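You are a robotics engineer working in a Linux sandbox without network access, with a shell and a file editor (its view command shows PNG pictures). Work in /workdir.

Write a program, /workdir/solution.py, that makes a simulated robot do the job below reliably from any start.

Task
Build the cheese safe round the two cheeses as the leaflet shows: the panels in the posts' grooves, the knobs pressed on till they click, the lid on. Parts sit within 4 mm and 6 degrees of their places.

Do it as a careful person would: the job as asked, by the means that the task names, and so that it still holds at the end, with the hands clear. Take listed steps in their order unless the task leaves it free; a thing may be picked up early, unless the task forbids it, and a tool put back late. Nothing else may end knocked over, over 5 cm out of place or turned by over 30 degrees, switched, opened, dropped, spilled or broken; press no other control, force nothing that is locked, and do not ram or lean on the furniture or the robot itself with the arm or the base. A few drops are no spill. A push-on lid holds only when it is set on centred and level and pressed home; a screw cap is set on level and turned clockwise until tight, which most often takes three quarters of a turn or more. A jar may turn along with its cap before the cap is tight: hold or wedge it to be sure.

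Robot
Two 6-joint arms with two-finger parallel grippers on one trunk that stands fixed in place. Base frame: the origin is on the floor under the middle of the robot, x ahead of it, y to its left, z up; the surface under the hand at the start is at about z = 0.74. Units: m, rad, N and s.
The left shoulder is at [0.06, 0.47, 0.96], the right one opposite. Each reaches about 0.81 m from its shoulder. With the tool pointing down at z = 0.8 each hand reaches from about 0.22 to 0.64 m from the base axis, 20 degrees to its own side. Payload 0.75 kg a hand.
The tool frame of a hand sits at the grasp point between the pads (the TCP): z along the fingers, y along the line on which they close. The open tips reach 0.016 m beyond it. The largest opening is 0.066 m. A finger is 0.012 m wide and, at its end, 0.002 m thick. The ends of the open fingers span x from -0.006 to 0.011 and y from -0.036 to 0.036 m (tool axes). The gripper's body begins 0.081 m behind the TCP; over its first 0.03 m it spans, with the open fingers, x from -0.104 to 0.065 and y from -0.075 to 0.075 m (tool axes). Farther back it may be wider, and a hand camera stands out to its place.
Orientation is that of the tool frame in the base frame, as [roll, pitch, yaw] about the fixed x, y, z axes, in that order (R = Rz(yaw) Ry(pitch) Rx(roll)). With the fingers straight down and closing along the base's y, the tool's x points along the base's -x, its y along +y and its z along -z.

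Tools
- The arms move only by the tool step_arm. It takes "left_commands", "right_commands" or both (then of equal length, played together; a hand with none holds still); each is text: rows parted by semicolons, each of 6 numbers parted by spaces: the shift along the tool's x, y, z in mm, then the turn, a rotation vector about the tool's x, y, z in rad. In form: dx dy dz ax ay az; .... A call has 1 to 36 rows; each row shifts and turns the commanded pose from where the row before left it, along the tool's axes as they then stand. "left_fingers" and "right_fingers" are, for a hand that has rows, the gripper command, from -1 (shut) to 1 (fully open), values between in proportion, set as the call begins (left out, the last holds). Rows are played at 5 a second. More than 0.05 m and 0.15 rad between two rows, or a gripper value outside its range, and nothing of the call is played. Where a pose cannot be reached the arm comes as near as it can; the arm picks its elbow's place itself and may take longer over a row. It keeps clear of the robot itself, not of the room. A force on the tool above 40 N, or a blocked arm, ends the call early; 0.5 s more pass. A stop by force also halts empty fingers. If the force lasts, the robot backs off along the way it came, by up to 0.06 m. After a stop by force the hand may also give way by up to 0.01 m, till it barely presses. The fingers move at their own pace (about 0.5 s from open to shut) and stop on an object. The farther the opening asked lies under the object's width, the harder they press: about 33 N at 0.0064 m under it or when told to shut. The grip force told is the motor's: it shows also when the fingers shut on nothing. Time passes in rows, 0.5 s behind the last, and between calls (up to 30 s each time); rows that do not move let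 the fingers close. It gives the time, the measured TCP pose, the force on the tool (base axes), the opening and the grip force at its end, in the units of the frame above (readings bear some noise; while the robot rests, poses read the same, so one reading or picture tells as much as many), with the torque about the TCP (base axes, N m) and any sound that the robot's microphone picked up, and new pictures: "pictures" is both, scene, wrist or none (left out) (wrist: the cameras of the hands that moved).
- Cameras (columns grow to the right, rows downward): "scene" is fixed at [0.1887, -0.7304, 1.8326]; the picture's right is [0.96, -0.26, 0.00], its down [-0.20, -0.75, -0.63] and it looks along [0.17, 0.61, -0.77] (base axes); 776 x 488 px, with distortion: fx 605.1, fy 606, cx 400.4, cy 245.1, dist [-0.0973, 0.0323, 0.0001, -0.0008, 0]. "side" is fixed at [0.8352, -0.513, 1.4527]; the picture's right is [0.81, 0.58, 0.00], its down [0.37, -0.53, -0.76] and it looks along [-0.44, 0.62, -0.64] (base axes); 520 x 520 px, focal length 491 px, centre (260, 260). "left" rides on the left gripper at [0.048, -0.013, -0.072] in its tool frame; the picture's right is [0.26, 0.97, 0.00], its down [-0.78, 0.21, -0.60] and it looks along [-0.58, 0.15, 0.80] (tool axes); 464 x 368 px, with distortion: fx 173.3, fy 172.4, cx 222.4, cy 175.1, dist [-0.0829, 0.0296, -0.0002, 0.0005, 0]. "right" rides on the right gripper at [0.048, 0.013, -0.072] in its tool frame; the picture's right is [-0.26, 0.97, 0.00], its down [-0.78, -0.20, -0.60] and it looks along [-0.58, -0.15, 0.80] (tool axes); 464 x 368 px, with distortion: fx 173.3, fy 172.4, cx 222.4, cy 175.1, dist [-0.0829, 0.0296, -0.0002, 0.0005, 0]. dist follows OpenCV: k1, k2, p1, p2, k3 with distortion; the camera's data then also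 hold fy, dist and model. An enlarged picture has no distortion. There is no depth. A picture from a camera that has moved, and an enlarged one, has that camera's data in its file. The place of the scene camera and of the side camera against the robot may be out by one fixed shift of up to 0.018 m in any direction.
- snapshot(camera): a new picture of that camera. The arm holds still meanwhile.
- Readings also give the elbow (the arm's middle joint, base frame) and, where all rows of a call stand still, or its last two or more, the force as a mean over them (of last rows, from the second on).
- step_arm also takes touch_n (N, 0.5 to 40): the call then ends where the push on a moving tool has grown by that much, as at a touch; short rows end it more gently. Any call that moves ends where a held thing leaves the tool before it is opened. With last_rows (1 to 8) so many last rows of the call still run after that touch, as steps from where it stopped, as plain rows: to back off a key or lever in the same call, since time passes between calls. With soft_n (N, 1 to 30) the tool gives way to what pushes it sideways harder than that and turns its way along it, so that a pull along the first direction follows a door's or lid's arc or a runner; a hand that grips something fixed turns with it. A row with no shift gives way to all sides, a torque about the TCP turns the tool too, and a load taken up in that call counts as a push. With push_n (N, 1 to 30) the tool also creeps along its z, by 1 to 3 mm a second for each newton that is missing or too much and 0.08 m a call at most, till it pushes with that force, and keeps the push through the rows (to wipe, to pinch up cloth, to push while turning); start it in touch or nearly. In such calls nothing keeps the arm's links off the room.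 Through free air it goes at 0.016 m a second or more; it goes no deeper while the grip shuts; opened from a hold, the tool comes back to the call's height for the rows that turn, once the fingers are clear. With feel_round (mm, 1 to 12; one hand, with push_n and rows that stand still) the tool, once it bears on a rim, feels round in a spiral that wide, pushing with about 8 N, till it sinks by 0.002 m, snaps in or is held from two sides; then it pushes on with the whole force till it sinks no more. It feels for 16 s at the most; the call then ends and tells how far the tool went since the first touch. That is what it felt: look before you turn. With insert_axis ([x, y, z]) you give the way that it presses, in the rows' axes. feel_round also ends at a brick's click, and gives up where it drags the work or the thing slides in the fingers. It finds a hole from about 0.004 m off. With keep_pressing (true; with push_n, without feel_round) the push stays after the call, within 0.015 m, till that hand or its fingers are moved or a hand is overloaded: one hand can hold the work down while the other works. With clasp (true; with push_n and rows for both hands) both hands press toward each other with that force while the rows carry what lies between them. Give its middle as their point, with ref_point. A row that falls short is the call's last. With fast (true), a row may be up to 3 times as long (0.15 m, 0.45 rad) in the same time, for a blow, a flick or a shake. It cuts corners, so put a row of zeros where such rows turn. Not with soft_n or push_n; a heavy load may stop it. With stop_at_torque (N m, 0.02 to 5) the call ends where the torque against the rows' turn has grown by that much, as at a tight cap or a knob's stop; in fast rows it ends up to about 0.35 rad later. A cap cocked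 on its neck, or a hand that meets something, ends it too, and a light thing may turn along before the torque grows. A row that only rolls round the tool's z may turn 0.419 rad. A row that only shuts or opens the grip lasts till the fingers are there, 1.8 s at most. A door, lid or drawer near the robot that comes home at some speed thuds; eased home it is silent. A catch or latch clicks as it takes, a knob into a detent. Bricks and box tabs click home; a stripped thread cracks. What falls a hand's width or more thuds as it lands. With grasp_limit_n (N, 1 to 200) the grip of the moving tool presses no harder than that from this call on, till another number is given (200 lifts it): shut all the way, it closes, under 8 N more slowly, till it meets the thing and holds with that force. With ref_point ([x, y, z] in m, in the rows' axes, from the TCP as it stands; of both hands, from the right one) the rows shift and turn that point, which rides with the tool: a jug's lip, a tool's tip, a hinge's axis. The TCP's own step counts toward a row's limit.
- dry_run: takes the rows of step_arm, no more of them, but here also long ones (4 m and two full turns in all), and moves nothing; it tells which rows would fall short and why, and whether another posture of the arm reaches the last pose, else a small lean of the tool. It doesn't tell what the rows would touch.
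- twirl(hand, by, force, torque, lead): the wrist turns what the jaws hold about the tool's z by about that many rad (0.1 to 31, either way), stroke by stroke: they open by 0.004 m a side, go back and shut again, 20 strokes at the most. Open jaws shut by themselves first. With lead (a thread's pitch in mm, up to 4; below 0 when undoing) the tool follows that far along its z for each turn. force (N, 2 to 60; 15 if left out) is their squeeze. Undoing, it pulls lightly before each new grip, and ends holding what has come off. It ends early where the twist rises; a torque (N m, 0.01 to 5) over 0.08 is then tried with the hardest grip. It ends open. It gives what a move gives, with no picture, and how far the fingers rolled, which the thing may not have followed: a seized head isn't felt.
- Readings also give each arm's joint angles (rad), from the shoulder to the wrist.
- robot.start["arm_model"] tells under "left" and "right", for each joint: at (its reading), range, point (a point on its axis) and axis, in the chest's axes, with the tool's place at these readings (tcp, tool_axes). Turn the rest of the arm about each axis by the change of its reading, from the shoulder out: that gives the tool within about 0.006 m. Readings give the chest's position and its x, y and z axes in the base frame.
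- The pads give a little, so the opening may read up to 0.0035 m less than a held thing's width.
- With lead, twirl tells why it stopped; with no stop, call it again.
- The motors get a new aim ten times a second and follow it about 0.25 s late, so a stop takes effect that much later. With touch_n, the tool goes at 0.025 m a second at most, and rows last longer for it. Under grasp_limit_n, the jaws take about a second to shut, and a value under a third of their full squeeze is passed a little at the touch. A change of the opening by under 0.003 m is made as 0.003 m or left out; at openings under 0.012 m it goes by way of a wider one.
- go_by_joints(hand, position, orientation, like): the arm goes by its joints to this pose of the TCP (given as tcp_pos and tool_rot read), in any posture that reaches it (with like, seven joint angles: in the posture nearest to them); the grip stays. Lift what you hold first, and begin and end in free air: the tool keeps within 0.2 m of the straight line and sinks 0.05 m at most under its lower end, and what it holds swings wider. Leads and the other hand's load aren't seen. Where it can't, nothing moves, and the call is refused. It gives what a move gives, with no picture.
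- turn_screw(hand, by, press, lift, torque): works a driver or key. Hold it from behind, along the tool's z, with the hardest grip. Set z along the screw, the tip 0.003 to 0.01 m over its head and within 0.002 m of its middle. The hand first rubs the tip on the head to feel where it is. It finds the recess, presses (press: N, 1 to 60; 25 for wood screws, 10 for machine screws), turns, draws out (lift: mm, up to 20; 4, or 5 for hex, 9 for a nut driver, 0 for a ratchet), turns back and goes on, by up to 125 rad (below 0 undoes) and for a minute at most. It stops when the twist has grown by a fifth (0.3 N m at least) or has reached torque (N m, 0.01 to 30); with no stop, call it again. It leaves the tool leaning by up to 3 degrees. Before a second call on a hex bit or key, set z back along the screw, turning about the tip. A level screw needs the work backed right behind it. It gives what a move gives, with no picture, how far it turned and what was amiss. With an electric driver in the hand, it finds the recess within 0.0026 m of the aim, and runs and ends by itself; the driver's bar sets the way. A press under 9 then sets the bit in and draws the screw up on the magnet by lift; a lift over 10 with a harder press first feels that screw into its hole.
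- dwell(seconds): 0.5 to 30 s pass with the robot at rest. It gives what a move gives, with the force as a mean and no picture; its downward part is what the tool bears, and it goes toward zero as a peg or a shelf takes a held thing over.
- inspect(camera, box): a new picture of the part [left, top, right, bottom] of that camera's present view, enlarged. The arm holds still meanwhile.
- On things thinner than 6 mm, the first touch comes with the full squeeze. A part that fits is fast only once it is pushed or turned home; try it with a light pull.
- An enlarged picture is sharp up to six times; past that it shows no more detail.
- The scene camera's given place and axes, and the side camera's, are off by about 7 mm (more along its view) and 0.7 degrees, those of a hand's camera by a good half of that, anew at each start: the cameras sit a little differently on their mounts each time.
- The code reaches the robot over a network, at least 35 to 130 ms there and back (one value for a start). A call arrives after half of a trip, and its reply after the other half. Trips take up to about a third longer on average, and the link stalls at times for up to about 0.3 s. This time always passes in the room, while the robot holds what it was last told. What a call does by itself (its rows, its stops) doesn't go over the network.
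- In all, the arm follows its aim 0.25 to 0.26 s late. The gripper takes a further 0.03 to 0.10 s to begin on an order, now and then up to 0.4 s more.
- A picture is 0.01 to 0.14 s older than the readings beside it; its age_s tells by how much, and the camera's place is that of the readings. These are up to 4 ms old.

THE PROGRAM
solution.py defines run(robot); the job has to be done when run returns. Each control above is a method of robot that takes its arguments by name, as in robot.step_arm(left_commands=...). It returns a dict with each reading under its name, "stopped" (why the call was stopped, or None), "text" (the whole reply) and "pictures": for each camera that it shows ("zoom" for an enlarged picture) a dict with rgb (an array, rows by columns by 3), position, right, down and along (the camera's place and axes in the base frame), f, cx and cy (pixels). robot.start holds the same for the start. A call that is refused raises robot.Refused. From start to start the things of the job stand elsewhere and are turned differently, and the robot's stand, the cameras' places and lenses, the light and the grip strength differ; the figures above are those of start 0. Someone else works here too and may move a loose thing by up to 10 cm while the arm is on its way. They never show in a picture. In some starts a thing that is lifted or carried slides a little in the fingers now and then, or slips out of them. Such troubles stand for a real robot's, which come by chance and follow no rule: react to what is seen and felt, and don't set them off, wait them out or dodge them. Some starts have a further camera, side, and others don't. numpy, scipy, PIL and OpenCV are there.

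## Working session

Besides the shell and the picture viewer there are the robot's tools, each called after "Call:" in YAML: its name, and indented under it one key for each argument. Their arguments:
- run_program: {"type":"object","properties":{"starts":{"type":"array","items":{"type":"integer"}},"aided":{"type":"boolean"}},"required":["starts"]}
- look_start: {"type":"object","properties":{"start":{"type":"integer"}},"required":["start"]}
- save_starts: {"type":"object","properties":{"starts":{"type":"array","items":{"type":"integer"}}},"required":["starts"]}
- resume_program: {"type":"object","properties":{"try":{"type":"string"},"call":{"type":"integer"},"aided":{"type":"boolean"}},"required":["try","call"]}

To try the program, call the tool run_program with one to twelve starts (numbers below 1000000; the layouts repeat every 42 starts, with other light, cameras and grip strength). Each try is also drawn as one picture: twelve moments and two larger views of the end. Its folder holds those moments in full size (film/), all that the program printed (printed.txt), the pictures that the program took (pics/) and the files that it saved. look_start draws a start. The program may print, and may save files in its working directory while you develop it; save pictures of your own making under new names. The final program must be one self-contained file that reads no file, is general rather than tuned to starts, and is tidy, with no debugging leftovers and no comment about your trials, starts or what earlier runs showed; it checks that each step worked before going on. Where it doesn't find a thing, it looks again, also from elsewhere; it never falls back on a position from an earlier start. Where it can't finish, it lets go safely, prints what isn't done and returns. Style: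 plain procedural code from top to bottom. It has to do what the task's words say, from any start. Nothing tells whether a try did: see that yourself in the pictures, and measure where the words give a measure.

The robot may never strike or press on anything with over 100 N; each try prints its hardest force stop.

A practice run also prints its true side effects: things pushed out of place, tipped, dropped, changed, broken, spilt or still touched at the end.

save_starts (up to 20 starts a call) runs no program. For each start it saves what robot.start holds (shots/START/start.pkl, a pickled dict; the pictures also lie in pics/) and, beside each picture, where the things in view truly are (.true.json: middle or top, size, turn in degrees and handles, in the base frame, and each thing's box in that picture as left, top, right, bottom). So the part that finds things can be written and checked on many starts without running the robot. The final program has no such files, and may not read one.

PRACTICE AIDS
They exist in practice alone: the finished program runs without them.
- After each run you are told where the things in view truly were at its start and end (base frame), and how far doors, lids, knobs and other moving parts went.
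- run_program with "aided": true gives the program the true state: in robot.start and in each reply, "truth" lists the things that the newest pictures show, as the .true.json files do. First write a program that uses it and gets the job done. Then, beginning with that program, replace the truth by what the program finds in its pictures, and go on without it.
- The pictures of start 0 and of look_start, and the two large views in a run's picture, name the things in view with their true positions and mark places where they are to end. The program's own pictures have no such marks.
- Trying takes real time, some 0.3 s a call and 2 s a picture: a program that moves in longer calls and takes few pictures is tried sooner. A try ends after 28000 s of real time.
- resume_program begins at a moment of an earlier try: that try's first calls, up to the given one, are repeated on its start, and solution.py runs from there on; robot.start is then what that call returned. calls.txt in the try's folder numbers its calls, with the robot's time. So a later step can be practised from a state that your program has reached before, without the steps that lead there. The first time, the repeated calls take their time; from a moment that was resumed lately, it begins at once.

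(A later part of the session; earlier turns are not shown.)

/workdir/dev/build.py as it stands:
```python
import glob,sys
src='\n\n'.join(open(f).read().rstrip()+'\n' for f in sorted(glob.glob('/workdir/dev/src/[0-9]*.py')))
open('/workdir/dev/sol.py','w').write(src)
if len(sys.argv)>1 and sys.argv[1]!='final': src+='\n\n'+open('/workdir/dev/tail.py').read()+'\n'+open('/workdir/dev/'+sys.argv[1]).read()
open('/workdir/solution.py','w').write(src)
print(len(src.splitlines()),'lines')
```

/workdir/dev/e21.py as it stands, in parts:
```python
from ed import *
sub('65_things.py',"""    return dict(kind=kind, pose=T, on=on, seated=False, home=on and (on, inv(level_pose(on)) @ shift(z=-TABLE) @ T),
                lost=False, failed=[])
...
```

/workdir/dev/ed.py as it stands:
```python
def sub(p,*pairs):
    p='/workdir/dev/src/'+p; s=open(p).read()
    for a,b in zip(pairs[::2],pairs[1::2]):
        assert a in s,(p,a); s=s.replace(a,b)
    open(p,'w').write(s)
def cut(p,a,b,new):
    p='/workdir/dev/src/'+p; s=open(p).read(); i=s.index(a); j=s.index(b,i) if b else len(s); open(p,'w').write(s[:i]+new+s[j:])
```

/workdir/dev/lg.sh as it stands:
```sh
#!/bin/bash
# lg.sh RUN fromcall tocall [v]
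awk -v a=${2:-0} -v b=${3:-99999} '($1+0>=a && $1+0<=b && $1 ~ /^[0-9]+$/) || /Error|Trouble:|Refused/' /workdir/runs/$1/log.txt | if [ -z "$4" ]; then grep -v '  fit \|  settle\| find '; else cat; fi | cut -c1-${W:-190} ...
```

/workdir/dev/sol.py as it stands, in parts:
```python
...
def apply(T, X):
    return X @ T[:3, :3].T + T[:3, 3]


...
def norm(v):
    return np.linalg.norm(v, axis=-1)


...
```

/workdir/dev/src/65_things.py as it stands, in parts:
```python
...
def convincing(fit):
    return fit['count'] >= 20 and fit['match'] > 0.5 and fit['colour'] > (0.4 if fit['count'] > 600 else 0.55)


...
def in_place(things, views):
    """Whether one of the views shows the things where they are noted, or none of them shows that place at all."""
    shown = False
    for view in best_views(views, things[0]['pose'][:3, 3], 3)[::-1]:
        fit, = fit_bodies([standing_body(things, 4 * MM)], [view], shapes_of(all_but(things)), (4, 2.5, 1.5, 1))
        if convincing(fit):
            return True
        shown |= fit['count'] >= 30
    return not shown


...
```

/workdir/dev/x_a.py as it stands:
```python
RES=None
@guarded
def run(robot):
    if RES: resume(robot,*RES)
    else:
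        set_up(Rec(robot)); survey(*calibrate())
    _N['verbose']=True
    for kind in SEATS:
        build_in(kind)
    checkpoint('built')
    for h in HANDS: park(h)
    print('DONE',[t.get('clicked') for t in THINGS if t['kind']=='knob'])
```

```bash
cd /workdir/dev && cat > e22.py <<'EOF'
from ed import *
sub('65_things.py',"""        if convincing(fit):
            return True
        shown |= fit['count'] >= 30
""","""        place = things[0]['pose'][:3, 3]
        if fit['match'] > 0.62 and fit['colour'] > 0.55 and norm(apply(fit['motion'], place) - place) < 0.01:
            return True
        shown |= fit['count'] >= 16
""")
EOF
python e22.py; python build.py x_a.py; python t44.py | grep -v "^   s[ci]\|^   left"; cat a.txt b.txt | sort -n | cut -c1-250 | tail -n +8
```

```text
2189 lines
015_start5 [('scene', 122), ('side', 123)]
  none [] 0.11825089299999991
   bas:[0]50 fra:2 lid:0 pan:[0]50 pos:19 sau:3 sau:3 che:1 che:[0]50 kno:5 kno:[0]50 kno:3 kno:[0]50
  none [] 0.13998393500000006
   bas:0 fra:1 lid:1 pan:4 pos:1 sau:1 sau:1 che:1 che:1 kno:1 kno:[0]50 kno:2 kno:1
015_start2 [('scene', 122)]
  none [] 0.1567338410000012
   bas:1 fra:0 lid:1 pan:1 pos:23 sau:2 sau:2 che:1 che:1 kno:0 kno:1 kno:1 kno:[0]50
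  none [] 0.18761850099999933
   bas:0 fra:0 lid:1 pan:1 pos:10 sau:1 sau:2 che:1 che:1 kno:0 kno:1 kno:1 kno:[0]50
015_start0 [('scene', 124), ('side', 125)]
  none [] 0.14799698499999892
   bas:1 fra:1 lid:1 pan:0 pos:2 sau:1 sau:[0]50 che:1 che:1 kno:1 kno:1 kno:1 kno:0
  none [] 0.15605680999999905
   bas:1 fra:0 lid:2 pan:0 pos:[0]50 sau:1 sau:1 che:1 che:1 kno:1 kno:1 kno:1 kno:0
7 Lsa17 Lsa17 Lfr0>T slide0(0.52,0.29) slide0(0.53,0.35) Rch30>T Lch0 Rch30>T Lch0 Lpo0 Lpo0 Lpo0 Lpo30 Lpa15 Lpa15 Lpa15 Lpa30(0.8) Lfr0 Lkn0 Lkn0 Lkn0(0.2) Lkn15 Lli42 36s
8 Lsa17 Lsa17 Lfr0>T slide0(0.49,0.38) Lkn0>T Rch15>T Lch0 Rch15>T Lch0 Lpo0 Lpo0 Lpo0 Lpo0 Lpa15 Lpa22 Rpa55>H15 Lpa30(0.4) Lfr0 Lkn0 Lkn0 Lkn30 Rkn15>T Lkn0 Rli30>T Lli0 59s
9 Lsa17 Lsa17 Lfr0>T slide15(0.49,0.17) slide0(0.52,0.31) Lkn0>T Rch15>T Lch0 Rch15>T Lch0 Lpo0 Lpo0 Lpo15 Lpo15(0.5) Lpa15 Lpa22 Lpa30(0.4) Lpa42(1.0) Lfr0 Lkn0 Lkn0 Lkn15 Lkn15 Rli30>T Lli0 42s
10 Lsa17 Lsa17 Lfr0>T slide0(0.53,0.25) slide0(0.52,0.47) Rch30>T Lch0 Rch30>T Lch0 Lpo0 Lpo0 Lpo0 Lpo0 Lpa15 Lpa15 Lpa15 Lpa15(0.9) Lfr0 Lkn0 Lkn15 Lkn30 Rkn15>T Lkn0 Lli42 59s
11 Lsa17 Lsa22(0.4) Lfr0>T slide0(0.49,0.23) Lkn0>T Rch0>T Lch0 Rch15>T Lch0 Lpo0 Lpo0 Lpo0 Lpo15 Rpa55>H15 Rpa55>H15 Rpa55>H15 Rpa45>H30(0.3) Lfr0 Lkn0 Lkn0 Lkn15 Lkn30(0.2) Rli15>T Lli0 51s
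12 Lsa17 Lsa22 Lfr0>T slide0(0.47,0.28) Lkn0>T Lkn0>T Rch0>T Lch0 Rch15>T Lch0 Lpo0 Lpo0 Lpo0 Lpo15 Lpa15 Lpa22 Rpa55>H15 Lpa30(0.4) Lfr0 Lkn0 Lkn0 Lkn0 Lkn42 Rli15>T Lli0 47s
13 Lsa17 Lsa22 Lfr0>T slide0(0.50,0.34) Lkn0>T Rch15>T Lch0 Rch15>T Lch0 Lpo0 Lpo0 Lpo0 Lpo0(0.7) Lpa22 Lpa30(0.4) Rpa55>H15 Rpa55>H15(0.8) Lfr0 Lkn0 Lkn0 Lkn0 Lkn42 Rli30>T Lli0 51s
14 Lsa22(0.3) Lsa22(0.9) Lfr0>T slide8(0.49,0.29) Lkn0>T Lkn15>T Lkn0>T Rch0>T Lch0 Rch0>T Lch0 Lpo0 Lpo0 Lpo0 Lpo15 Rpa55>H15 Rpa55>H15 Rpa55>H15 Rpa35>H22 Lfr0 Lkn0 Lkn0 Lkn0 Lkn15 Rli15>T Lli0 55s
15 Lsa17 Lsa22 Lfr0>T slide0(0.50,0.11) slide0(0.52,0.38) Lkn0>T Rch0>T Lch0 Rch0>T Lch0 Lpo0 Lpo0 Lpo0 Lpo15 Rpa55>H15 Rpa55>H15 Rpa55>H15 Lpa30(0.4) Lfr0 Lkn0 Lkn0 Lkn0 Rkn47>T Lkn15 Rli30>T Lli0 124s
16 Lsa17 Lsa17 Lfr0>T slide0(0.49,0.35) Lkn0>T Rch22>T Lch0 Rch22>T Lch0 Lpo0 Lpo0 Lpo0 Lpo0 Lpa15 Lpa15 Lpa22 Lpa30(0.4) Lfr0 Lkn0 Lkn0 Lkn30 Lkn30(0.2) Rli30>T Lli0 83s
```

Call:
run_program:
  starts: [1,3,4,6,7,8,9,10]
  aided: true

```text
start 1: the program ran to its end; ended at 883 s after 676 calls; force stops 0; side effects: safe cheese1 is still touched; picture: runs/017_start1/film.png
truly, at the start (base frame, m): cheese safe base middle [0.553, 0.205, 0.754], turned -84.0 degrees; grooved corner post middle [0.329, 0.484, 0.823], turned -90.0 degrees; grooved corner post middle [0.328, 0.428, 0.823], turned 180.0 degrees; grooved corner post middle [0.328, 0.372, 0.823], turned 180.0 degrees; grooved corner post middle [0.327, 0.317, 0.823], turned 0.0 degrees; gauze panel middle [0.308, -0.023, 0.802], turned -89.0 degrees; gauze panel middle [0.35, -0.022, 0.802], turned -89.0 degrees; gauze panel middle [0.392, -0.021, 0.802], turned -89.0 degrees; gauze panel middle [0.434, -0.021, 0.802],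 turned -89.0 degrees; small clay saucer middle [0.34, 0.611, 0.75], turned 96.0 degrees; small hard cheese middle [0.319, -0.237, 0.762], turned -37.0 degrees; small clay saucer middle [0.496, 0.698, 0.75], turned -162.0 degrees; small hard cheese middle [0.444, -0.197, 0.762], turned -172.0 degrees; top frame middle [0.551, 0.45, 0.746], turned -98.0 degrees; green safe lid middle [0.59, -0.057, 0.758], turned 88.0 degrees; red corner knob middle [0.403, 0.31, 0.751], turned -136.0 degrees
truly, at the end (base frame, m): cheese safe base middle [0.471, 0.367, 0.754], turned -90.0 degrees; grooved corner post middle [0.329, 0.484, 0.823], turned -90.0 degrees; grooved corner post middle [0.328, 0.428, 0.823], turned 180.0 degrees; grooved corner post middle [0.328, 0.372, 0.823], turned 180.0 degrees; grooved corner post middle [0.327, 0.317, 0.823], turned 0.0 degrees; gauze panel middle [0.308, -0.023, 0.802], turned -89.0 degrees; gauze panel middle [0.35, -0.022, 0.802], turned -89.0 degrees; gauze panel middle [0.392, -0.021, 0.802], turned -89.0 degrees; gauze panel middle [0.434, -0.021, 0.802], turned -89.0 degrees; small clay saucer middle [0.441, 0.396, 0.76], turned 27.0 degrees; small hard cheese middle [0.319, -0.237, 0.762], turned -37.0 degrees; small clay saucer middle [0.501, 0.336, 0.76], turned 109.0 degrees; small hard cheese middle [0.447, -0.195, 0.796], turned -172.0 degrees; top frame middle [0.439, 0.642, 0.746], turned -84.0 degrees; green safe lid middle [0.59, -0.057, 0.758], turned 88.0 degrees; red corner knob middle [0.441, 0.636, 0.751], turned -116.0 degrees
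EXC Trouble('out of reach for the right arm')

start 3: the program ran to its end; ended at 2208 s after 1740 calls; force stops 3, the hardest at 40 N; side effects: none; picture: runs/017_start3/film.png
truly, at the start (base frame, m): cheese safe base middle [0.499, 0.095, 0.754], turned -9.0 degrees; grooved corner post middle [0.345, 0.419, 0.823], turned -90.0 degrees; grooved corner post middle [0.345, 0.363, 0.823], turned 180.0 degrees; grooved corner post middle [0.345, 0.307, 0.823], turned 180.0 degrees; grooved corner post middle [0.345, 0.251, 0.823], turned 0.0 degrees; gauze panel middle [0.352, -0.129, 0.802], turned -97.0 degrees; gauze panel middle [0.393, -0.134, 0.802], turned -97.0 degrees; gauze panel middle [0.435, -0.14, 0.802], turned -97.0 degrees; gauze panel middle [0.477, -0.145, 0.802], turned -97.0 degrees; small clay saucer middle [0.347, 0.542, 0.75], turned 150.0 degrees; small hard cheese middle [0.376, -0.412, 0.762], turned 113.0 degrees; small clay saucer middle [0.515, 0.543, 0.75], turned -165.0 degrees; small hard cheese middle [0.478, -0.287, 0.762], turned -99.0 degrees; top frame middle [0.541, 0.362, 0.746], turned -88.0 degrees; green safe lid middle [0.623, -0.242, 0.758], turned -111.0 degrees; red corner knob middle [0.282, 0.272, 0.751], turned 15.0 degrees
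truly, at the end (base frame, m): cheese safe base middle [0.485, 0.287, 0.754], turned 0.0 degrees; grooved corner post middle [0.57, 0.372, 0.829], turned 180.0 degrees; grooved corner post middle [0.568, 0.201, 0.829], turned 90.0 degrees; grooved corner post middle [0.4, 0.373, 0.829], turned -91.0 degrees; grooved corner post middle [0.399, 0.203, 0.829], turned 0.0 degrees; gauze panel middle [0.483, 0.202, 0.825], turned 0.0 degrees; gauze panel middle [0.569, 0.287, 0.825], turned -91.0 degrees; gauze panel middle [0.4, 0.288, 0.825], turned -91.0 degrees; gauze panel middle [0.485, 0.373, 0.825], turned 0.0 degrees; small clay saucer middle [0.515, 0.318, 0.76], turned -8.0 degrees; small hard cheese middle [0.453, 0.257, 0.777], turned 112.0 degrees; small clay saucer middle [0.455, 0.256, 0.76], turned 154.0 degrees; small hard cheese middle [0.515, 0.318, 0.777], turned -99.0 degrees; top frame middle [0.485, 0.287, 0.89], turned -91.0 degrees; green safe lid middle [0.485, 0.288, 0.907], turned -90.0 degrees; red corner knob middle [0.569, 0.201, 0.908], turned -69.0 degrees
DONE [True, True, True, False]

start 4: the program ran to its end; ended at 1896 s after 1432 calls; force stops 0; side effects: none; picture: runs/017_start4/film.png
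truly, at the start (base frame, m): cheese safe base middle [0.485, 0.172, 0.754], turned -91.0 degrees; grooved corner post middle [0.347, 0.518, 0.823], turned -80.0 degrees; grooved corner post middle [0.356, 0.463, 0.823], turned -170.0 degrees; grooved corner post middle [0.366, 0.408, 0.823], turned -170.0 degrees; grooved corner post middle [0.375, 0.353, 0.823], turned 10.0 degrees; gauze panel middle [0.32, -0.122, 0.802], turned -88.0 degrees; gauze panel middle [0.362, -0.121, 0.802], turned -88.0 degrees; gauze panel middle [0.404, -0.119, 0.802], turned -88.0 degrees; gauze panel middle [0.446, -0.117, 0.802], turned -88.0 degrees; small clay saucer middle [0.351, 0.67, 0.75], turned 25.0 degrees; small hard cheese middle [0.439, 0.026, 0.762], turned -4.0 degrees; small clay saucer middle [0.529, 0.57, 0.75], turned 94.0 degrees; small hard cheese middle [0.42, -0.378, 0.762], turned 129.0 degrees; top frame middle [0.556, 0.403, 0.746], turned -88.0 degrees; green safe lid middle [0.633, -0.197, 0.758], turned -1.0 degrees; red corner knob middle [0.33, 0.273, 0.751], turned -97.0 degrees
truly, at the end (base frame, m): cheese safe base middle [0.504, 0.443, 0.754], turned -80.0 degrees; grooved corner post middle [0.573, 0.542, 0.829], turned -170.0 degrees; grooved corner post middle [0.603, 0.375, 0.829], turned 101.0 degrees; grooved corner post middle [0.406, 0.512, 0.829], turned -80.0 degrees; grooved corner post middle [0.436, 0.345, 0.829], turned 10.0 degrees; gauze panel middle [0.49, 0.527, 0.825], turned 10.0 degrees; gauze panel middle [0.52, 0.36, 0.825], turned 10.0 degrees; gauze panel middle [0.404, -0.118, 0.802], turned -88.0 degrees; gauze panel middle [0.421, 0.429, 0.825], turned -80.0 degrees; small clay saucer middle [0.467, 0.468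, 0.76], turned -15.0 degrees; small hard cheese middle [0.542, 0.418, 0.777], turned 78.0 degrees; small clay saucer middle [0.54, 0.418, 0.76], turned 72.0 degrees; small hard cheese middle [0.468, 0.468, 0.777], turned 148.0 degrees; top frame middle [0.35, 0.671, 0.746], turned -91.0 degrees; green safe lid middle [0.633, -0.197, 0.758], turned -1.0 degrees; red corner knob middle [0.33, 0.273, 0.751], turned -97.0 degrees
EXC Trouble('the panel_rack is not where it was')

start 6: the program ran to its end; ended at 1563 s after 1052 calls; force stops 0; side effects: none; picture: runs/017_start6/film.png
truly, at the start (base frame, m): cheese safe base middle [0.524, 0.152, 0.754], turned 93.0 degrees; grooved corner post middle [0.327, 0.514, 0.823], turned -88.0 degrees; grooved corner post middle [0.329, 0.458, 0.823], turned -178.0 degrees; grooved corner post middle [0.33, 0.402, 0.823], turned -178.0 degrees; grooved corner post middle [0.332, 0.346, 0.823], turned 2.0 degrees; gauze panel middle [0.329, -0.124, 0.802], turned -76.0 degrees; gauze panel middle [0.37, -0.113, 0.802], turned -76.0 degrees; gauze panel middle [0.411, -0.103, 0.802], turned -76.0 degrees; gauze panel middle [0.451, -0.092, 0.802], turned -76.0 degrees; small clay saucer middle [0.448, 0.611, 0.75], turned 22.0 degrees; small hard cheese middle [0.402, -0.333, 0.762], turned -133.0 degrees; small clay saucer middle [0.334, 0.703, 0.75], turned 103.0 degrees; small hard cheese middle [0.701, -0.246, 0.762], turned 94.0 degrees; top frame middle [0.501, 0.393, 0.746], turned -88.0 degrees; green safe lid middle [0.58, -0.078, 0.758], turned -90.0 degrees; red corner knob middle [0.327, 0.18, 0.751], turned -125.0 degrees
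truly, at the end (base frame, m): cheese safe base middle [0.482, 0.418, 0.754], turned 92.0 degrees; grooved corner post middle [0.564, 0.505, 0.829], turned -178.0 degrees; grooved corner post middle [0.57, 0.336, 0.829], turned 92.0 degrees; grooved corner post middle [0.394, 0.5, 0.829], turned -88.0 degrees; grooved corner post middle [0.4, 0.33, 0.829], turned 2.0 degrees; gauze panel middle [0.478, 0.502, 0.825], turned 2.0 degrees; gauze panel middle [0.374, -0.113, 0.802], turned -76.0 degrees; gauze panel middle [0.411, -0.103, 0.802], turned -76.0 degrees; gauze panel middle [0.451, -0.093, 0.802], turned -76.0 degrees; small clay saucer middle [0.513, 0.387, 0.76], turned -65.0 degrees; small hard cheese middle [0.517, 0.389, 0.777], turned -122.0 degrees; small clay saucer middle [0.45, 0.447, 0.76], turned 76.0 degrees; small hard cheese middle [0.45, 0.447, 0.777], turned 147.0 degrees; top frame middle [0.34, 0.677, 0.746], turned -87.0 degrees; green safe lid middle [0.58, -0.078, 0.758], turned -90.0 degrees; red corner knob middle [0.327, 0.18, 0.751], turned -125.0 degrees
EXC Trouble('the panel is not seen clearly')

start 7: the program ran to its end; ended at 1790 s after 1276 calls; force stops 0; side effects: none; picture: runs/017_start7/film.png
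truly, at the start (base frame, m): cheese safe base middle [0.494, 0.181, 0.754], turned -98.0 degrees; grooved corner post middle [0.367, 0.541, 0.823], turned -84.0 degrees; grooved corner post middle [0.373, 0.486, 0.823], turned -174.0 degrees; grooved corner post middle [0.379, 0.43, 0.823], turned -174.0 degrees; grooved corner post middle [0.385, 0.375, 0.823], turned 6.0 degrees; gauze panel middle [0.321, -0.038, 0.802], turned -92.0 degrees; gauze panel middle [0.363, -0.04, 0.802], turned -92.0 degrees; gauze panel middle [0.405, -0.041, 0.802], turned -92.0 degrees; gauze panel middle [0.447, -0.043, 0.802], turned -92.0 degrees; small clay saucer middle [0.354, 0.659, 0.75], turned 4.0 degrees; small hard cheese middle [0.621, -0.156, 0.762], turned 55.0 degrees; small clay saucer middle [0.47, 0.688, 0.75], turned 135.0 degrees; small hard cheese middle [0.466, -0.315, 0.762], turned -65.0 degrees; top frame middle [0.538, 0.459, 0.746], turned -92.0 degrees; green safe lid middle [0.58, -0.028, 0.758], turned -90.0 degrees; red corner knob middle [0.297, 0.221, 0.751], turned -92.0 degrees
truly, at the end (base frame, m): cheese safe base middle [0.525, 0.364, 0.754], turned -84.0 degrees; grooved corner post middle [0.619, 0.288, 0.829], turned 96.0 degrees; grooved corner post middle [0.601, 0.456, 0.829], turned -174.0 degrees; grooved corner post middle [0.432, 0.44, 0.829], turned -84.0 degrees; grooved corner post middle [0.449, 0.27, 0.829], turned 6.0 degrees; gauze panel middle [0.516, 0.448, 0.825], turned 6.0 degrees; gauze panel middle [0.535, 0.279, 0.825], turned 6.0 degrees; gauze panel middle [0.44, 0.356, 0.825], turned -84.0 degrees; gauze panel middle [0.447, -0.043, 0.802], turned -92.0 degrees; small clay saucer middle [0.491, 0.39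, 0.76], turned -83.0 degrees; small hard cheese middle [0.558, 0.335, 0.777], turned 91.0 degrees; small clay saucer middle [0.558, 0.335, 0.76], turned 93.0 degrees; small hard cheese middle [0.491, 0.392, 0.777], turned -48.0 degrees; top frame middle [0.512, 0.604, 0.746], turned -83.0 degrees; green safe lid middle [0.58, -0.028, 0.758], turned -90.0 degrees; red corner knob middle [0.297, 0.221, 0.751], turned -92.0 degrees
EXC Trouble('the panel is not seen clearly')

start 8: the program ran to its end; ended at 1456 s after 1011 calls; force stops 0; side effects: none; picture: runs/017_start8/film.png
truly, at the start (base frame, m): cheese safe base middle [0.49, 0.137, 0.754], turned -91.0 degrees; grooved corner post middle [0.354, 0.489, 0.823], turned -95.0 degrees; grooved corner post middle [0.348, 0.433, 0.823], turned 175.0 degrees; grooved corner post middle [0.343, 0.377, 0.823], turned 175.0 degrees; grooved corner post middle [0.338, 0.322, 0.823], turned -5.0 degrees; gauze panel middle [0.318, -0.103, 0.802], turned -94.0 degrees; gauze panel middle [0.36, -0.105, 0.802], turned -94.0 degrees; gauze panel middle [0.402, -0.108, 0.802], turned -94.0 degrees; gauze panel middle [0.444, -0.111, 0.802], turned -94.0 degrees; small clay saucer middle [0.452, 0.707, 0.75], turned -33.0 degrees; small hard cheese middle [0.331, -0.307, 0.762], turned 85.0 degrees; small clay saucer middle [0.638, 0.617, 0.75], turned 112.0 degrees; small hard cheese middle [0.468, -0.335, 0.762], turned -13.0 degrees; top frame middle [0.546, 0.388, 0.746], turned -86.0 degrees; green safe lid middle [0.633, -0.102, 0.758], turned -1.0 degrees; red corner knob middle [0.36, 0.161, 0.751], turned -92.0 degrees
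truly, at the end (base frame, m): cheese safe base middle [0.493, 0.37, 0.754], turned -91.0 degrees; grooved corner post middle [0.58, 0.454, 0.829], turned 179.0 degrees; grooved corner post middle [0.577, 0.284, 0.829], turned 89.0 degrees; grooved corner post middle [0.41, 0.456, 0.829], turned -92.0 degrees; grooved corner post middle [0.407, 0.286, 0.829], turned -1.0 degrees; gauze panel middle [0.318, -0.103, 0.802], turned -94.0 degrees; gauze panel middle [0.36, -0.105, 0.802], turned -94.0 degrees; gauze panel middle [0.402, -0.108, 0.802], turned -94.0 degrees; gauze panel middle [0.444, -0.111, 0.802], turned -94.0 degrees; small clay saucer middle [0.523, 0.338, 0.76], turned -141.0 degrees; small hard cheese middle [0.523, 0.339, 0.777], turned -146.0 degrees; small clay saucer middle [0.462, 0.402, 0.76], turned 160.0 degrees; small hard cheese middle [0.463, 0.403, 0.777], turned 13.0 degrees; top frame middle [0.449, 0.627, 0.746], turned -95.0 degrees; green safe lid middle [0.633, -0.102, 0.758], turned -1.0 degrees; red corner knob middle [0.36, 0.161, 0.751], turned -92.0 degrees
EXC Trouble('the panel is not seen clearly')

start 9: the program ran to its end; ended at 1430 s after 1052 calls; force stops 0; side effects: none; picture: runs/017_start9/film.png
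truly, at the start (base frame, m): cheese safe base middle [0.474, 0.161, 0.754], turned -90.0 degrees; grooved corner post middle [0.378, 0.473, 0.823], turned -95.0 degrees; grooved corner post middle [0.373, 0.417, 0.823], turned 175.0 degrees; grooved corner post middle [0.368, 0.362, 0.823], turned 175.0 degrees; grooved corner post middle [0.363, 0.306, 0.823], turned -5.0 degrees; gauze panel middle [0.343, -0.094, 0.802], turned -88.0 degrees; gauze panel middle [0.385, -0.092, 0.802], turned -88.0 degrees; gauze panel middle [0.427, -0.091, 0.802], turned -88.0 degrees; gauze panel middle [0.469, -0.09, 0.802], turned -88.0 degrees; small clay saucer middle [0.36, 0.669, 0.75], turned -118.0 degrees; small hard cheese middle [0.344, -0.264, 0.762], turned 146.0 degrees; small clay saucer middle [0.472, 0.581, 0.75], turned -163.0 degrees; small hard cheese middle [0.528, -0.28, 0.762], turned 46.0 degrees; top frame middle [0.579, 0.398, 0.746], turned -92.0 degrees; green safe lid middle [0.591, -0.046, 0.758], turned 101.0 degrees; red corner knob middle [0.341, 0.251, 0.751], turned -91.0 degrees
truly, at the end (base frame, m): cheese safe base middle [0.513, 0.35, 0.754], turned -95.0 degrees; grooved corner post middle [0.604, 0.427, 0.829], turned 175.0 degrees; grooved corner post middle [0.59, 0.258, 0.829], turned 85.0 degrees; grooved corner post middle [0.435, 0.442, 0.829], turned -95.0 degrees; grooved corner post middle [0.421, 0.272, 0.829], turned -5.0 degrees; gauze panel middle [0.343, -0.094, 0.802], turned -88.0 degrees; gauze panel middle [0.385, -0.092, 0.802], turned -88.0 degrees; gauze panel middle [0.427, -0.091, 0.802], turned -88.0 degrees; gauze panel middle [0.469, -0.09, 0.802], turned -88.0 degrees; small clay saucer middle [0.484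, 0.383, 0.76], turned -153.0 degrees; small hard cheese middle [0.486, 0.383, 0.777], turned 111.0 degrees; small clay saucer middle [0.54, 0.316, 0.76], turned 139.0 degrees; small hard cheese middle [0.542, 0.316, 0.777], turned 91.0 degrees; top frame middle [0.381, 0.62, 0.746], turned 180.0 degrees; green safe lid middle [0.591, -0.046, 0.758], turned 101.0 degrees; red corner knob middle [0.341, 0.251, 0.751], turned -91.0 degrees
EXC Trouble('the panel is not seen clearly')

start 10: the program ran to its end; ended at 2085 s after 1699 calls; force stops 0; side effects: none; picture: runs/017_start10/film.png
truly, at the start (base frame, m): cheese safe base middle [0.502, 0.203, 0.754], turned -89.0 degrees; grooved corner post middle [0.366, 0.53, 0.823], turned -84.0 degrees; grooved corner post middle [0.371, 0.474, 0.823], turned -174.0 degrees; grooved corner post middle [0.377, 0.418, 0.823], turned -174.0 degrees; grooved corner post middle [0.383, 0.363, 0.823], turned 6.0 degrees; gauze panel middle [0.338, -0.028, 0.802], turned -83.0 degrees; gauze panel middle [0.38, -0.023, 0.802], turned -83.0 degrees; gauze panel middle [0.422, -0.017, 0.802], turned -83.0 degrees; gauze panel middle [0.463, -0.012, 0.802], turned -83.0 degrees; small clay saucer middle [0.342, 0.717, 0.75], turned -12.0 degrees; small hard cheese middle [0.41, -0.223, 0.762], turned 138.0 degrees; small clay saucer middle [0.588, 0.729, 0.75], turned -146.0 degrees; small hard cheese middle [0.633, -0.147, 0.762], turned 149.0 degrees; top frame middle [0.531, 0.49, 0.746], turned -93.0 degrees; green safe lid middle [0.581, -0.023, 0.758], turned -91.0 degrees; red corner knob middle [0.294, 0.532, 0.751], turned 157.0 degrees
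truly, at the end (base frame, m): cheese safe base middle [0.519, 0.406, 0.754], turned -84.0 degrees; grooved corner post middle [0.595, 0.498, 0.829], turned -174.0 degrees; grooved corner post middle [0.613, 0.33, 0.829], turned 96.0 degrees; grooved corner post middle [0.426, 0.481, 0.829], turned -84.0 degrees; grooved corner post middle [0.443, 0.312, 0.829], turned 6.0 degrees; gauze panel middle [0.527, 0.321, 0.825], turned 6.0 degrees; gauze panel middle [0.435, 0.397, 0.825], turned -84.0 degrees; small clay saucer middle [0.554, 0.378, 0.76], turned -81.0 degrees; small hard cheese middle [0.553, 0.378, 0.777], turned 114.0 degrees; small clay saucer middle [0.486, 0.432, 0.76], turned 88.0 degrees; small hard cheese middle [0.487, 0.434, 0.777], turned -158.0 degrees; top frame middle [0.52, 0.405, 0.89], turned -84.0 degrees; green safe lid middle [0.521, 0.404, 0.907], turned -84.0 degrees; red corner knob middle [0.426, 0.481, 0.907], turned 155.0 degrees; red corner knob middle [0.443, 0.312, 0.907], turned -143.0 degrees; red corner knob middle [0.613, 0.33, 0.907], turned 173.0 degrees
DONE [True, True, True, True]
```

View /workdir/runs/017_start10/film.png

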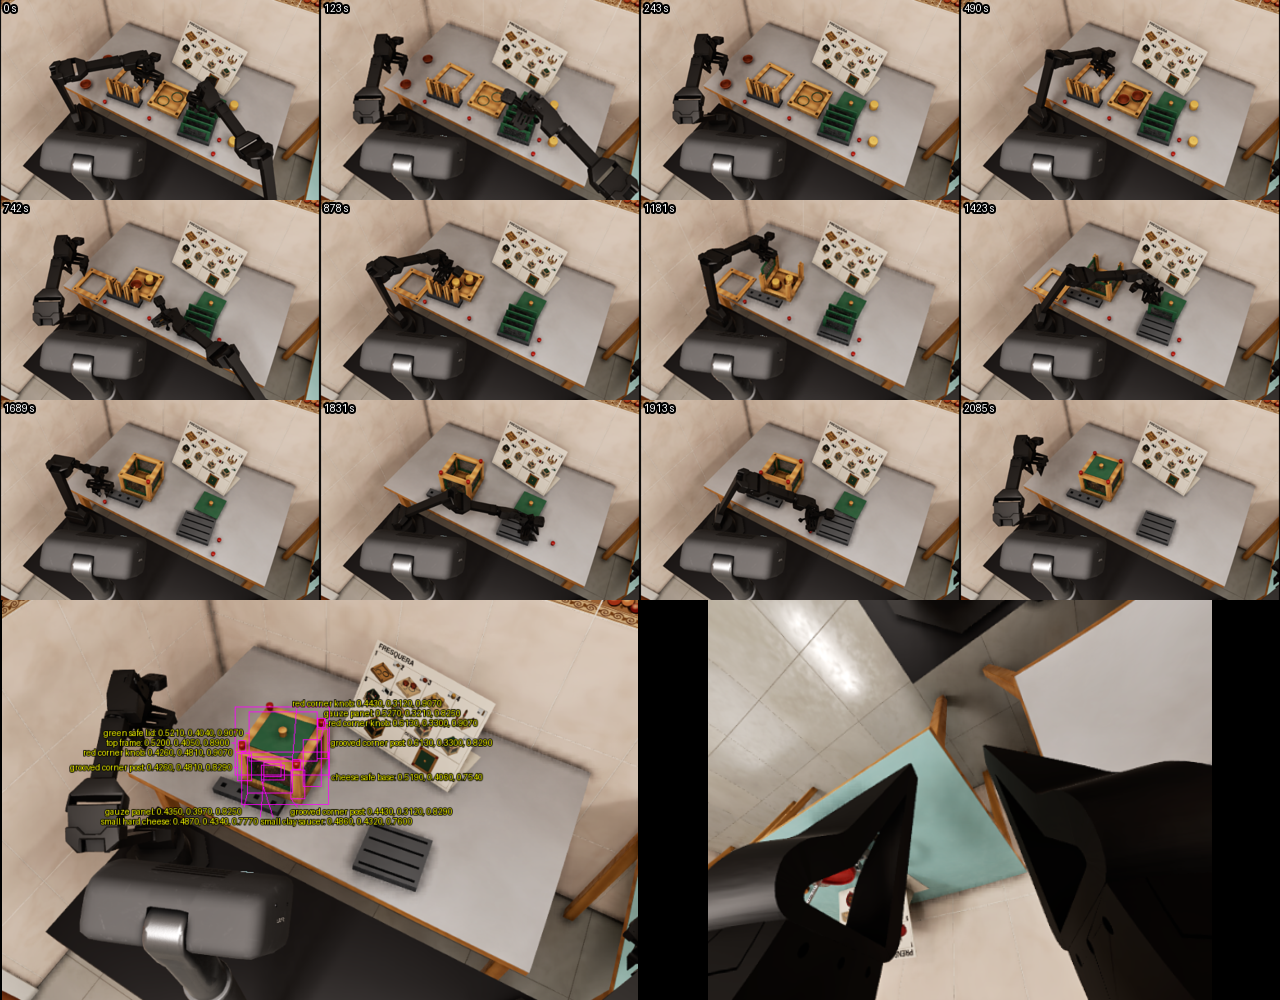

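```bash
cd /workdir; sort -k2 -n dev/mon.txt | tail -2; for s in 1 3 4 6 7 8 9 10; do echo "== $s"; grep -h "PRINT\|STOCK\|FOUND\| ! " runs/017_start$s/log.txt | cut -c1-150 | sed 's/  */ /g' | uniq -f2 | head -14; done; cat dev/a.txt dev/b.txt | sort -n | grep FAIL | cut -c1-250; cat dev/a.txt dev/b.txt | wc -l
```

```text
08:21:04 2303 load 2.60 py 115
08:22:04 2423 load 5.45 py 114
== 1
 362 565 PRINT Trying again: out of reach for the right arm.
 676 883 PRINT EXC Trouble('out of reach for the right arm')
== 3
 753 972 PRINT Trying again: the panel has moved.
 856 1103 PRINT Trying again: the panel is not seen clearly.
 879 1146 FOUND panel [ 352.6 -126.2 743.8] lean 0
 893 1163 PRINT Trying again: the panel is not seen clearly.
 916 1206 FOUND panel [ 352.6 -126.4 744. ] lean 0
 930 1224 PRINT Trying again: the panel is not seen clearly.
 953 1267 FOUND panel [ 352.6 -126.5 743.9] lean 0
 970 1284 PRINT Trying again: the panel is not seen clearly.
 993 1329 FOUND panel [ 352.8 -126.4 743.9] lean 0
1007 1346 PRINT Trying again: the panel is not seen clearly.
1030 1390 FOUND panel [ 352.5 -126.4 743.7] lean 0
1397 1814 ! step_arm None | heard: snap
1592 2021 ! step_arm stopped in row 2 (left hand): the force on the tool passed its limit at 40 N (the readings are from after the stop); the comma
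1593 2022 ! step_arm None | stops so far: 1, the hardest at 40 N
== 4
 748 917 PRINT Trying again: the panel is not seen clearly.
 770 959 FOUND panel [ 340. -118. 743.6] lean 0
 847 1051 PRINT Trying again: the panel is not seen clearly.
 869 1094 FOUND panel [ 382.2 -115.2 743. ] lean 0
 877 1105 PRINT Trying again: the panel is not seen clearly.
 899 1147 FOUND panel [ 382. -115.4 743. ] lean 0
 911 1164 PRINT Trying again: the panel is not seen clearly.
 933 1206 FOUND panel [ 382. -115.3 743.6] lean 0
 949 1227 PRINT Trying again: the panel is not seen clearly.
 972 1271 FOUND panel [ 381.8 -115.4 743.6] lean 0
 988 1289 PRINT Trying again: the panel is not seen clearly.
1010 1332 FOUND panel [ 381.9 -115.3 743.3] lean 0
1018 1342 PRINT Trying again: the panel is not seen clearly.
1040 1385 FOUND panel [ 381.9 -115.6 742.9] lean 0
== 6
 668 933 PRINT Trying again: the panel is not seen clearly.
 691 978 FOUND panel [ 335.1 -121.3 743.9] lean 0
 779 1092 PRINT Trying again: the panel is not seen clearly.
 801 1137 FOUND panel [ 375.9 -110.1 743.9] lean 0
 809 1148 PRINT Trying again: the panel is not seen clearly.
 831 1193 FOUND panel [ 375.5 -110.2 743.8] lean 0
 847 1210 PRINT Trying again: the panel is not seen clearly.
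 870 1257 FOUND panel [ 375.8 -110.3 743.9] lean 0
 887 1273 PRINT Trying again: the panel is not seen clearly.
 909 1318 FOUND panel [ 375.9 -110.4 743.8] lean 0
 920 1329 PRINT Trying again: the panel is not seen clearly.
 942 1375 FOUND panel [ 375.8 -110.1 743.8] lean 0
 953 1386 PRINT Trying again: the panel_rack is not where it was.
 975 1432 FOUND panel_rack [ 395.5 -105.1 740.9] lean 0
== 7
 865 1122 PRINT Trying again: the panel is not seen clearly.
 888 1168 FOUND panel [430.5 -29.5 743.2] lean 0
 896 1179 PRINT Trying again: the panel is not seen clearly.
 918 1224 FOUND panel [430.6 -29.4 742. ] lean 0
 999 1318 PRINT Trying again: the panel_rack is not where it was.
1021 1364 FOUND panel_rack [408.4 -27.8 740.1] lean 0
1032 1375 PRINT Trying again: the panel is not seen clearly.
1054 1422 FOUND panel [471.7 -27.4 744.3] lean 0
1065 1432 PRINT Trying again: the panel_rack is not where it was.
1087 1479 FOUND panel_rack [408.9 -27.7 740. ] lean 0
1104 1495 PRINT Trying again: the panel_rack is not where it was.
1127 1543 FOUND panel_rack [411.9 -26.6 738.7] lean 0
1138 1555 PRINT Trying again: the panel is not seen clearly.
1160 1601 FOUND panel [472.2 -27.4 744.2] lean 0
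== 8
 739 980 PRINT Trying again: the panel is not seen clearly.
 761 1024 FOUND panel [ 318.5 -107.7 744. ] lean 0
 773 1040 PRINT Trying again: the panel is not seen clearly.
 795 1083 FOUND panel [ 318.3 -107.6 744. ] lean 0
 807 1099 PRINT Trying again: the panel is not seen clearly.
 830 1144 FOUND panel [ 318.4 -107.6 743.9] lean 0
 838 1156 PRINT Trying again: the panel is not seen clearly.
 860 1200 FOUND panel [ 318.3 -107.5 744. ] lean 0
 872 1216 PRINT Trying again: the panel is not seen clearly.
 894 1259 FOUND panel [ 318.4 -107.6 744.2] lean 0
 907 1276 PRINT Trying again: the panel is not seen clearly.
 929 1320 FOUND panel [ 318.2 -107.8 744. ] lean 0
 940 1334 PRINT Trying again: the panel is not seen clearly.
 962 1377 FOUND panel [ 318.2 -108.1 744.1] lean 0
== 9
 766 964 PRINT Trying again: the panel is not seen clearly.
 788 1005 FOUND panel [344.7 -93. 744.6] lean 0
 803 1023 PRINT Trying again: the panel is not seen clearly.
 825 1065 FOUND panel [344.5 -93.3 744.8] lean 0
 836 1079 PRINT Trying again: the panel is not seen clearly.
 858 1121 FOUND panel [344.6 -93.3 744.8] lean 0
 870 1136 PRINT Trying again: the panel is not seen clearly.
 892 1178 FOUND panel [344.7 -93.3 744.8] lean 0
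 904 1192 PRINT Trying again: the panel is not seen clearly.
 926 1234 FOUND panel [344.6 -93.2 744.8] lean 0
 942 1253 PRINT Trying again: the panel is not seen clearly.
 964 1295 FOUND panel [344.6 -93.3 745. ] lean 0
 976 1310 PRINT Trying again: the panel is not seen clearly.
 998 1351 FOUND panel [344.6 -93.2 745. ] lean 0
== 10
 192 326 ! step_arm stopped in row 7 (left hand): the held thing left the tool; the commanded pose is now the measured one | stopped in row 7 (lef
 192 329 PRINT Trying again: the left arm was stopped: stopped in row 7 (left hand): the held thing left the tool; the commanded pose is now the meas
 193 330 PRINT Trying again: the saucer has slipped out of the hand.
 215 371 FOUND saucer [583.1 713.7 739.7] lean 0
 231 390 PRINT Trying again: the fingers met something at the saucer.
 569 820 PRINT Trying again: the cheese does not sit right.
1347 1673 ! step_arm None | heard: snap
1495 1830 PRINT Trying again: the knob has moved.
1632 2002 ! step_arm None | heard: snap
1699 2085 PRINT DONE [True, True, True, True]
17 Lsa17 Lsa22 Lfr0>T Lkn30>T Lkn30>T slide0(0.56,0.38) Rch22>T Lch0 FAIL no way to bring a cheese into place 722s
38
```

```bash
cd /workdir && cat dev/sf.py; W=150 bash dev/lg.sh 017_start8 728 740 v; W=150 bash dev/lg.sh 017_start9 755 766 v | grep fit;  W=150 bash dev/lg.sh 017_start7 990 999 v | grep fit; W=150 bash dev/lg.sh 017_start6 660 668 v | grep fit
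```

```text
# usage: sf.py RUN call[:k] ... -> overlay of fits that ended at these calls
from ld import *
D=load(sys.argv[1]); ims=[]; opt=[a for a in sys.argv[2:] if a[0]=='-']
for a in sys.argv[2:]:
    if a[0]=='-': continue
    if a[0]=='p':
        e=[e for e in D if e['tag']=='pic' and e['pic']['id']==int(a[1:])][0]; p=full(e['pic'],e['dir']); im=overlay(p,[] if '-r' in opt else shapes_of(e['things']),sc=464/p['rgb'].shape[1]*(1.4 if '-b' in opt else 1)); cv2.putText(im,a,(3,14),0,.5,(255,0,255)); ims.append(im); continue
    c,*k=a.split(':'); F=[e for e in D if e['tag']=='fit' and e['call']==int(c)]; e=F[int(k[0]) if k else 0]
    for p in e['pics']:
        p=full(p,e['dir']); it=[(SHAPE[k],e['res']['motion']@T) for k,T in e['items']]; ot=[(SHAPE[k],T) for k,T in e['others']]
        im=overlay(p,[] if '-r' in opt else it,ot,sc=464/p['rgb'].shape[1]*(1.4 if '-b' in opt else 1)); cv2.putText(im,str(p['id']),(3,14),0,.5,(255,0,255)); ims.append(im)
montage(ims,min(len(ims),3 if '-b' in opt else 4),'m1.png')
 732 975 fit base 9 [732] m0.84 c0.90 n352 [ 1.8 0.2 0. 0. -0. -0.5]
 732 975 fit frame 1 [732] m0.92 c1.00 n283 [ 1.8 1.5 0.1 0. -0. -0.4]
 732 975 fit lid 1 [731] m0.81 c0.99 n189 [ 0.2 1.6 -0.1 -0. 0. 3.9]
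 732 975 fit panel_rack 5 [730] m0.80 c0.82 n645 [-0. -0.5 -0.3 0. 0. -2.7]
 732 975 fit post_rack 1 [732] m0.89 c0.74 n103 [ 0.8 1.5 0. 0. 0. -5. ]
 732 975 fit knob 1 [731] m0.89 c1.00 n34 [-0.9 0.8 0. 0. -0. 0. ]
 732 975 fit knob 1 [731] m0.89 c1.00 n33 [-0.8 0.3 -0. 0. -0. 0. ]
 732 975 fit knob 1 [731] m0.90 c1.00 n34 [-0.6 0.6 0. 0. -0. -0. ]
 732 975 fit knob 1 [730] m0.00 c0.00 n0 [0. 0. 0. 0. 0. 0.]
 732 975 fit knob 1 [731] m0.90 c1.00 n40 [-0.3 0.6 -0. 0. -0. -0. ]
 734 975 fit panel_rack 5 [733, 734] m0.74 c0.81 n973 [ 0.6 -0.8 -1.1 0. -0.1 0.9]
 734 975 fit panel 1 [733] m0.63 c0.96 n343 [ 0.2 0. 1.1 -3.4 -1.2 0.5]
 737 980 settle [ 0.1 -0.1 0.9 2.3 0.8 -3.2]
 739 980 fit panel_rack 5 [739] m0.72 c0.77 n413 [ 0.4 0.1 -1. 0. -0. 2. ]
 739 980 fit panel 1 [739] m0.44 c0.90 n330 [-0.5 0.1 0.5 -1.3 3.6 1.9]
 739 980 PRINT Trying again: the panel is not seen clearly.
 739 980 ===== recover cpu 111 wall 988
<run_path>.Trouble: the panel is not seen clearly
 756 956 fit base 9 [756] m0.85 c0.91 n425 [-0.4 1. -0. -0. 0. 1.6]
 756 956 fit frame 1 [756] m0.91 c0.96 n103 [-0.5 0.3 -0. -0. -0. 2.5]
 756 956 fit lid 1 [756] m0.88 c0.99 n183 [ 0.2 1.5 -0.2 -0.1 0. 5.5]
 756 956 fit panel_rack 5 [754] m0.83 c0.84 n674 [ 0.5 -0.5 -0.3 -0. 0. -2.2]
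 756 956 fit post_rack 1 [756] m0.88 c0.82 n42 [-0.8 1.4 0.1 0. 0. -0.5]
 756 956 fit knob 1 [756] m0.89 c1.00 n40 [-0.9 0.2 -0. 0. -0. 0. ]
 756 956 fit knob 1 [755] m0.90 c1.00 n25 [-1. 1.3 0. 0. -0. 0. ]
 756 956 fit knob 1 [755] m0.89 c1.00 n26 [-1. 1.1 0. 0. -0. 0. ]
 756 956 fit knob 1 [755] m0.90 c1.00 n25 [-1. 1.2 0. 0. -0. -0. ]
 758 956 fit panel_rack 5 [757, 758] m0.72 c0.84 n995 [ 1.1 -0.8 -0.2 -0.1 -0. 1.2]
 758 956 fit panel 1 [757] m0.65 c0.94 n351 [ 0.6 0. 0.8 -1. -4.7 -0.8]
 766 964 fit panel_rack 5 [766] m0.74 c0.82 n453 [ 0.2 0.3 -0.4 -0.1 0. -0.7]
 766 964 fit panel 1 [766] m0.42 c0.92 n355 [-0.2 0. 0.4 0.1 -1.3 0.5]
 994 1318 fit base 8 [994] m0.80 c0.80 n364 [-2.2 1.6 0.2 0. -0. -0.3]
 994 1318 fit frame 1 [994] m0.89 c0.96 n114 [-1.5 2.8 0.3 0. 0. 4.8]
 994 1318 fit lid 1 [992] m0.64 c0.83 n145 [-1.1 4.8 -0.9 0.1 -0. 8.2]
 994 1318 fit panel_rack 2 [992] m0.75 c0.62 n312 [-0.9 0.7 -0.6 0. -0. -3.2]
 994 1318 fit post_rack 1 [993] m0.88 c0.89 n78 [-1.5 0.5 0. -0. -0. 3.3]
 994 1318 fit knob 1 [992] m0.86 c1.00 n20 [-0.6 -2.8 -0.3 0. -0. 0. ]
 994 1318 fit knob 1 [992] m0.88 c1.00 n40 [-0.8 -1.9 -0.3 0. 0. 0. ]
 994 1318 fit knob 1 [993] m0.89 c1.00 n32 [-0.8 1. 0. 0. -0. -0. ]
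 994 1318 fit knob 1 [993] m0.88 c1.00 n33 [-0.8 0.9 0. 0. -0. 0. ]
 996 1318 fit panel_rack 2 [995, 996] m0.49 c0.59 n1022 [-0.7 3. -0.5 -0. 0.1 -0.8]
 999 1318 fit panel_rack 2 [999, 998, 997] m0.71 c0.66 n821 [-0.7 4.8 -0.3 -0. -0.2 -4.3]
 999 1318 fit panel_rack 2 [999, 998, 997] m0.41 c0.58 n832 [-0.3 -4. -0.3 -0. -0.2 4.2]
 999 1318 fit panel_rack 2 [999, 998, 997] m0.26 c0.51 n806 [ -1.2 4.1 -0.2 -0. -0.2 -10.5]
 999 1318 fit panel_rack 2 [995, 996] m0.49 c0.59 n1019 [-0. 0.7 -0.3 -0. 0.1 3.4]
 660 923 fit panel_rack 5 [660, 659, 658] m0.81 c0.81 n1473 [-0.1 -0.8 -0.5 -0.1 0. -1.7]
 660 923 fit panel_rack 5 [659, 660, 658] m0.68 c0.70 n1481 [ 0.6 -0.2 -0.7 -0.1 -0.1 -2.9]
 660 923 fit panel_rack 5 [659, 660, 658] m0.56 c0.65 n1423 [-0.2 0.9 -0.5 -0. 0. 0.5]
 660 923 fit panel_rack 5 [660, 659, 658] m0.31 c0.64 n1483 [ 0.3 -3.6 -0.4 -0. 0. 3.6]
 660 923 fit panel_rack 5 [656, 657] m0.59 c0.82 n963 [ 0.3 0.6 -0.6 -0. -0.1 5.7]
 660 923 fit panel 1 [656] m0.65 c0.97 n329 [ 0.4 0.1 1. 2.5 2.4 -1.8]
 668 933 fit panel_rack 5 [668] m0.63 c0.81 n433 [ 0. -0.2 -1.1 -0.1 -0.1 2.5]
 668 933 fit panel 1 [668] m0.46 c0.95 n324 [-0.1 0.2 0.8 -5.1 -5.6 2.3]
```

```bash
cd /workdir/dev && python sf.py 017_start8 739:1 -b && cp m1.png m2.png && python sf.py 017_start8 739:1 -b -r && python sf.py 017_start7 996:0 -b >/dev/null && cp m1.png m3.png && python sf.py 017_start8 739:1 -b -r && python -c "
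import cv2,numpy as np
a,b,c=[cv2.imread('m%d.png'%i) for i in (1,2,3)]
top=np.hstack([a,b]); w=min(top.shape[1],c.shape[1]); cv2.imwrite('m1.png',np.vstack([top[:,:w],c[:,:w]]))"
```

```text
Traceback (most recent call last):
  File "/workdir/dev/sf.py", line 11, in <module>
    im=overlay(p,[] if '-r' in opt else it,ot,sc=464/p['rgb'].shape[1]*(1.4 if '-b' in opt else 1)); cv2.putText(im,str(p['id']),(3,14),0,.5,(255,0,255)); ims.append(im)
  File "/workdir/dev/ld.py", line 23, in overlay
    X,uv,n,t=edge_samples(list(items),p,list(others),3000)
             ~~~~~~~~~~~~^^^^^^^^^^^^^^^^^^^^^^^^^^^^^^^^^
  File "/workdir/dev/sol.py", line 536, in edge_samples
    keep = keep[lit(picture)[uv[keep, 1].astype(int), uv[keep, 0].astype(int)]]
                ~~~^^^^^^^^^
  File "/workdir/dev/sol.py", line 499, in lit
    value = (cv2.blur(picture['rgb'], (4, 4)) / CAMERA[picture['name']]['white']).max(2)
                                                ~~~~~~^^^^^^^^^^^^^^^^^
KeyError: 'left'
```

```bash
cd /workdir/dev && sed -i 's/^D=load(sys.argv\[1\]); ims/D=load(sys.argv[1]); ck(sys.argv[1]); ims/' sf.py && cat > two.sh <<'EOF'
#!/bin/bash
# two.sh RUN spec... -> raw and overlay, stacked, m1.png
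cd /workdir/dev; python sf.py "$@" -r && cp m1.png m2.png && python sf.py "$@" && python -c "
import cv2,numpy as np
a,b=[cv2.imread('m%d.png'%i) for i in (2,1)]; cv2.imwrite('m1.png',np.vstack([a,b]) if a.shape[1]>900 else np.hstack([a,b]))"
EOF
bash two.sh 017_start8 739:1 -b && cp m1.png m3.png && python sf.py 017_start7 996:0 -b && python -c "
import cv2,numpy as np
a,c=[cv2.imread('m%d.png'%i) for i in (3,1)]; w=min(a.shape[1],c.shape[1]); cv2.imwrite('m1.png',np.vstack([a[:,:w],c[:,:w]]))"
```

```text
(no output)
```

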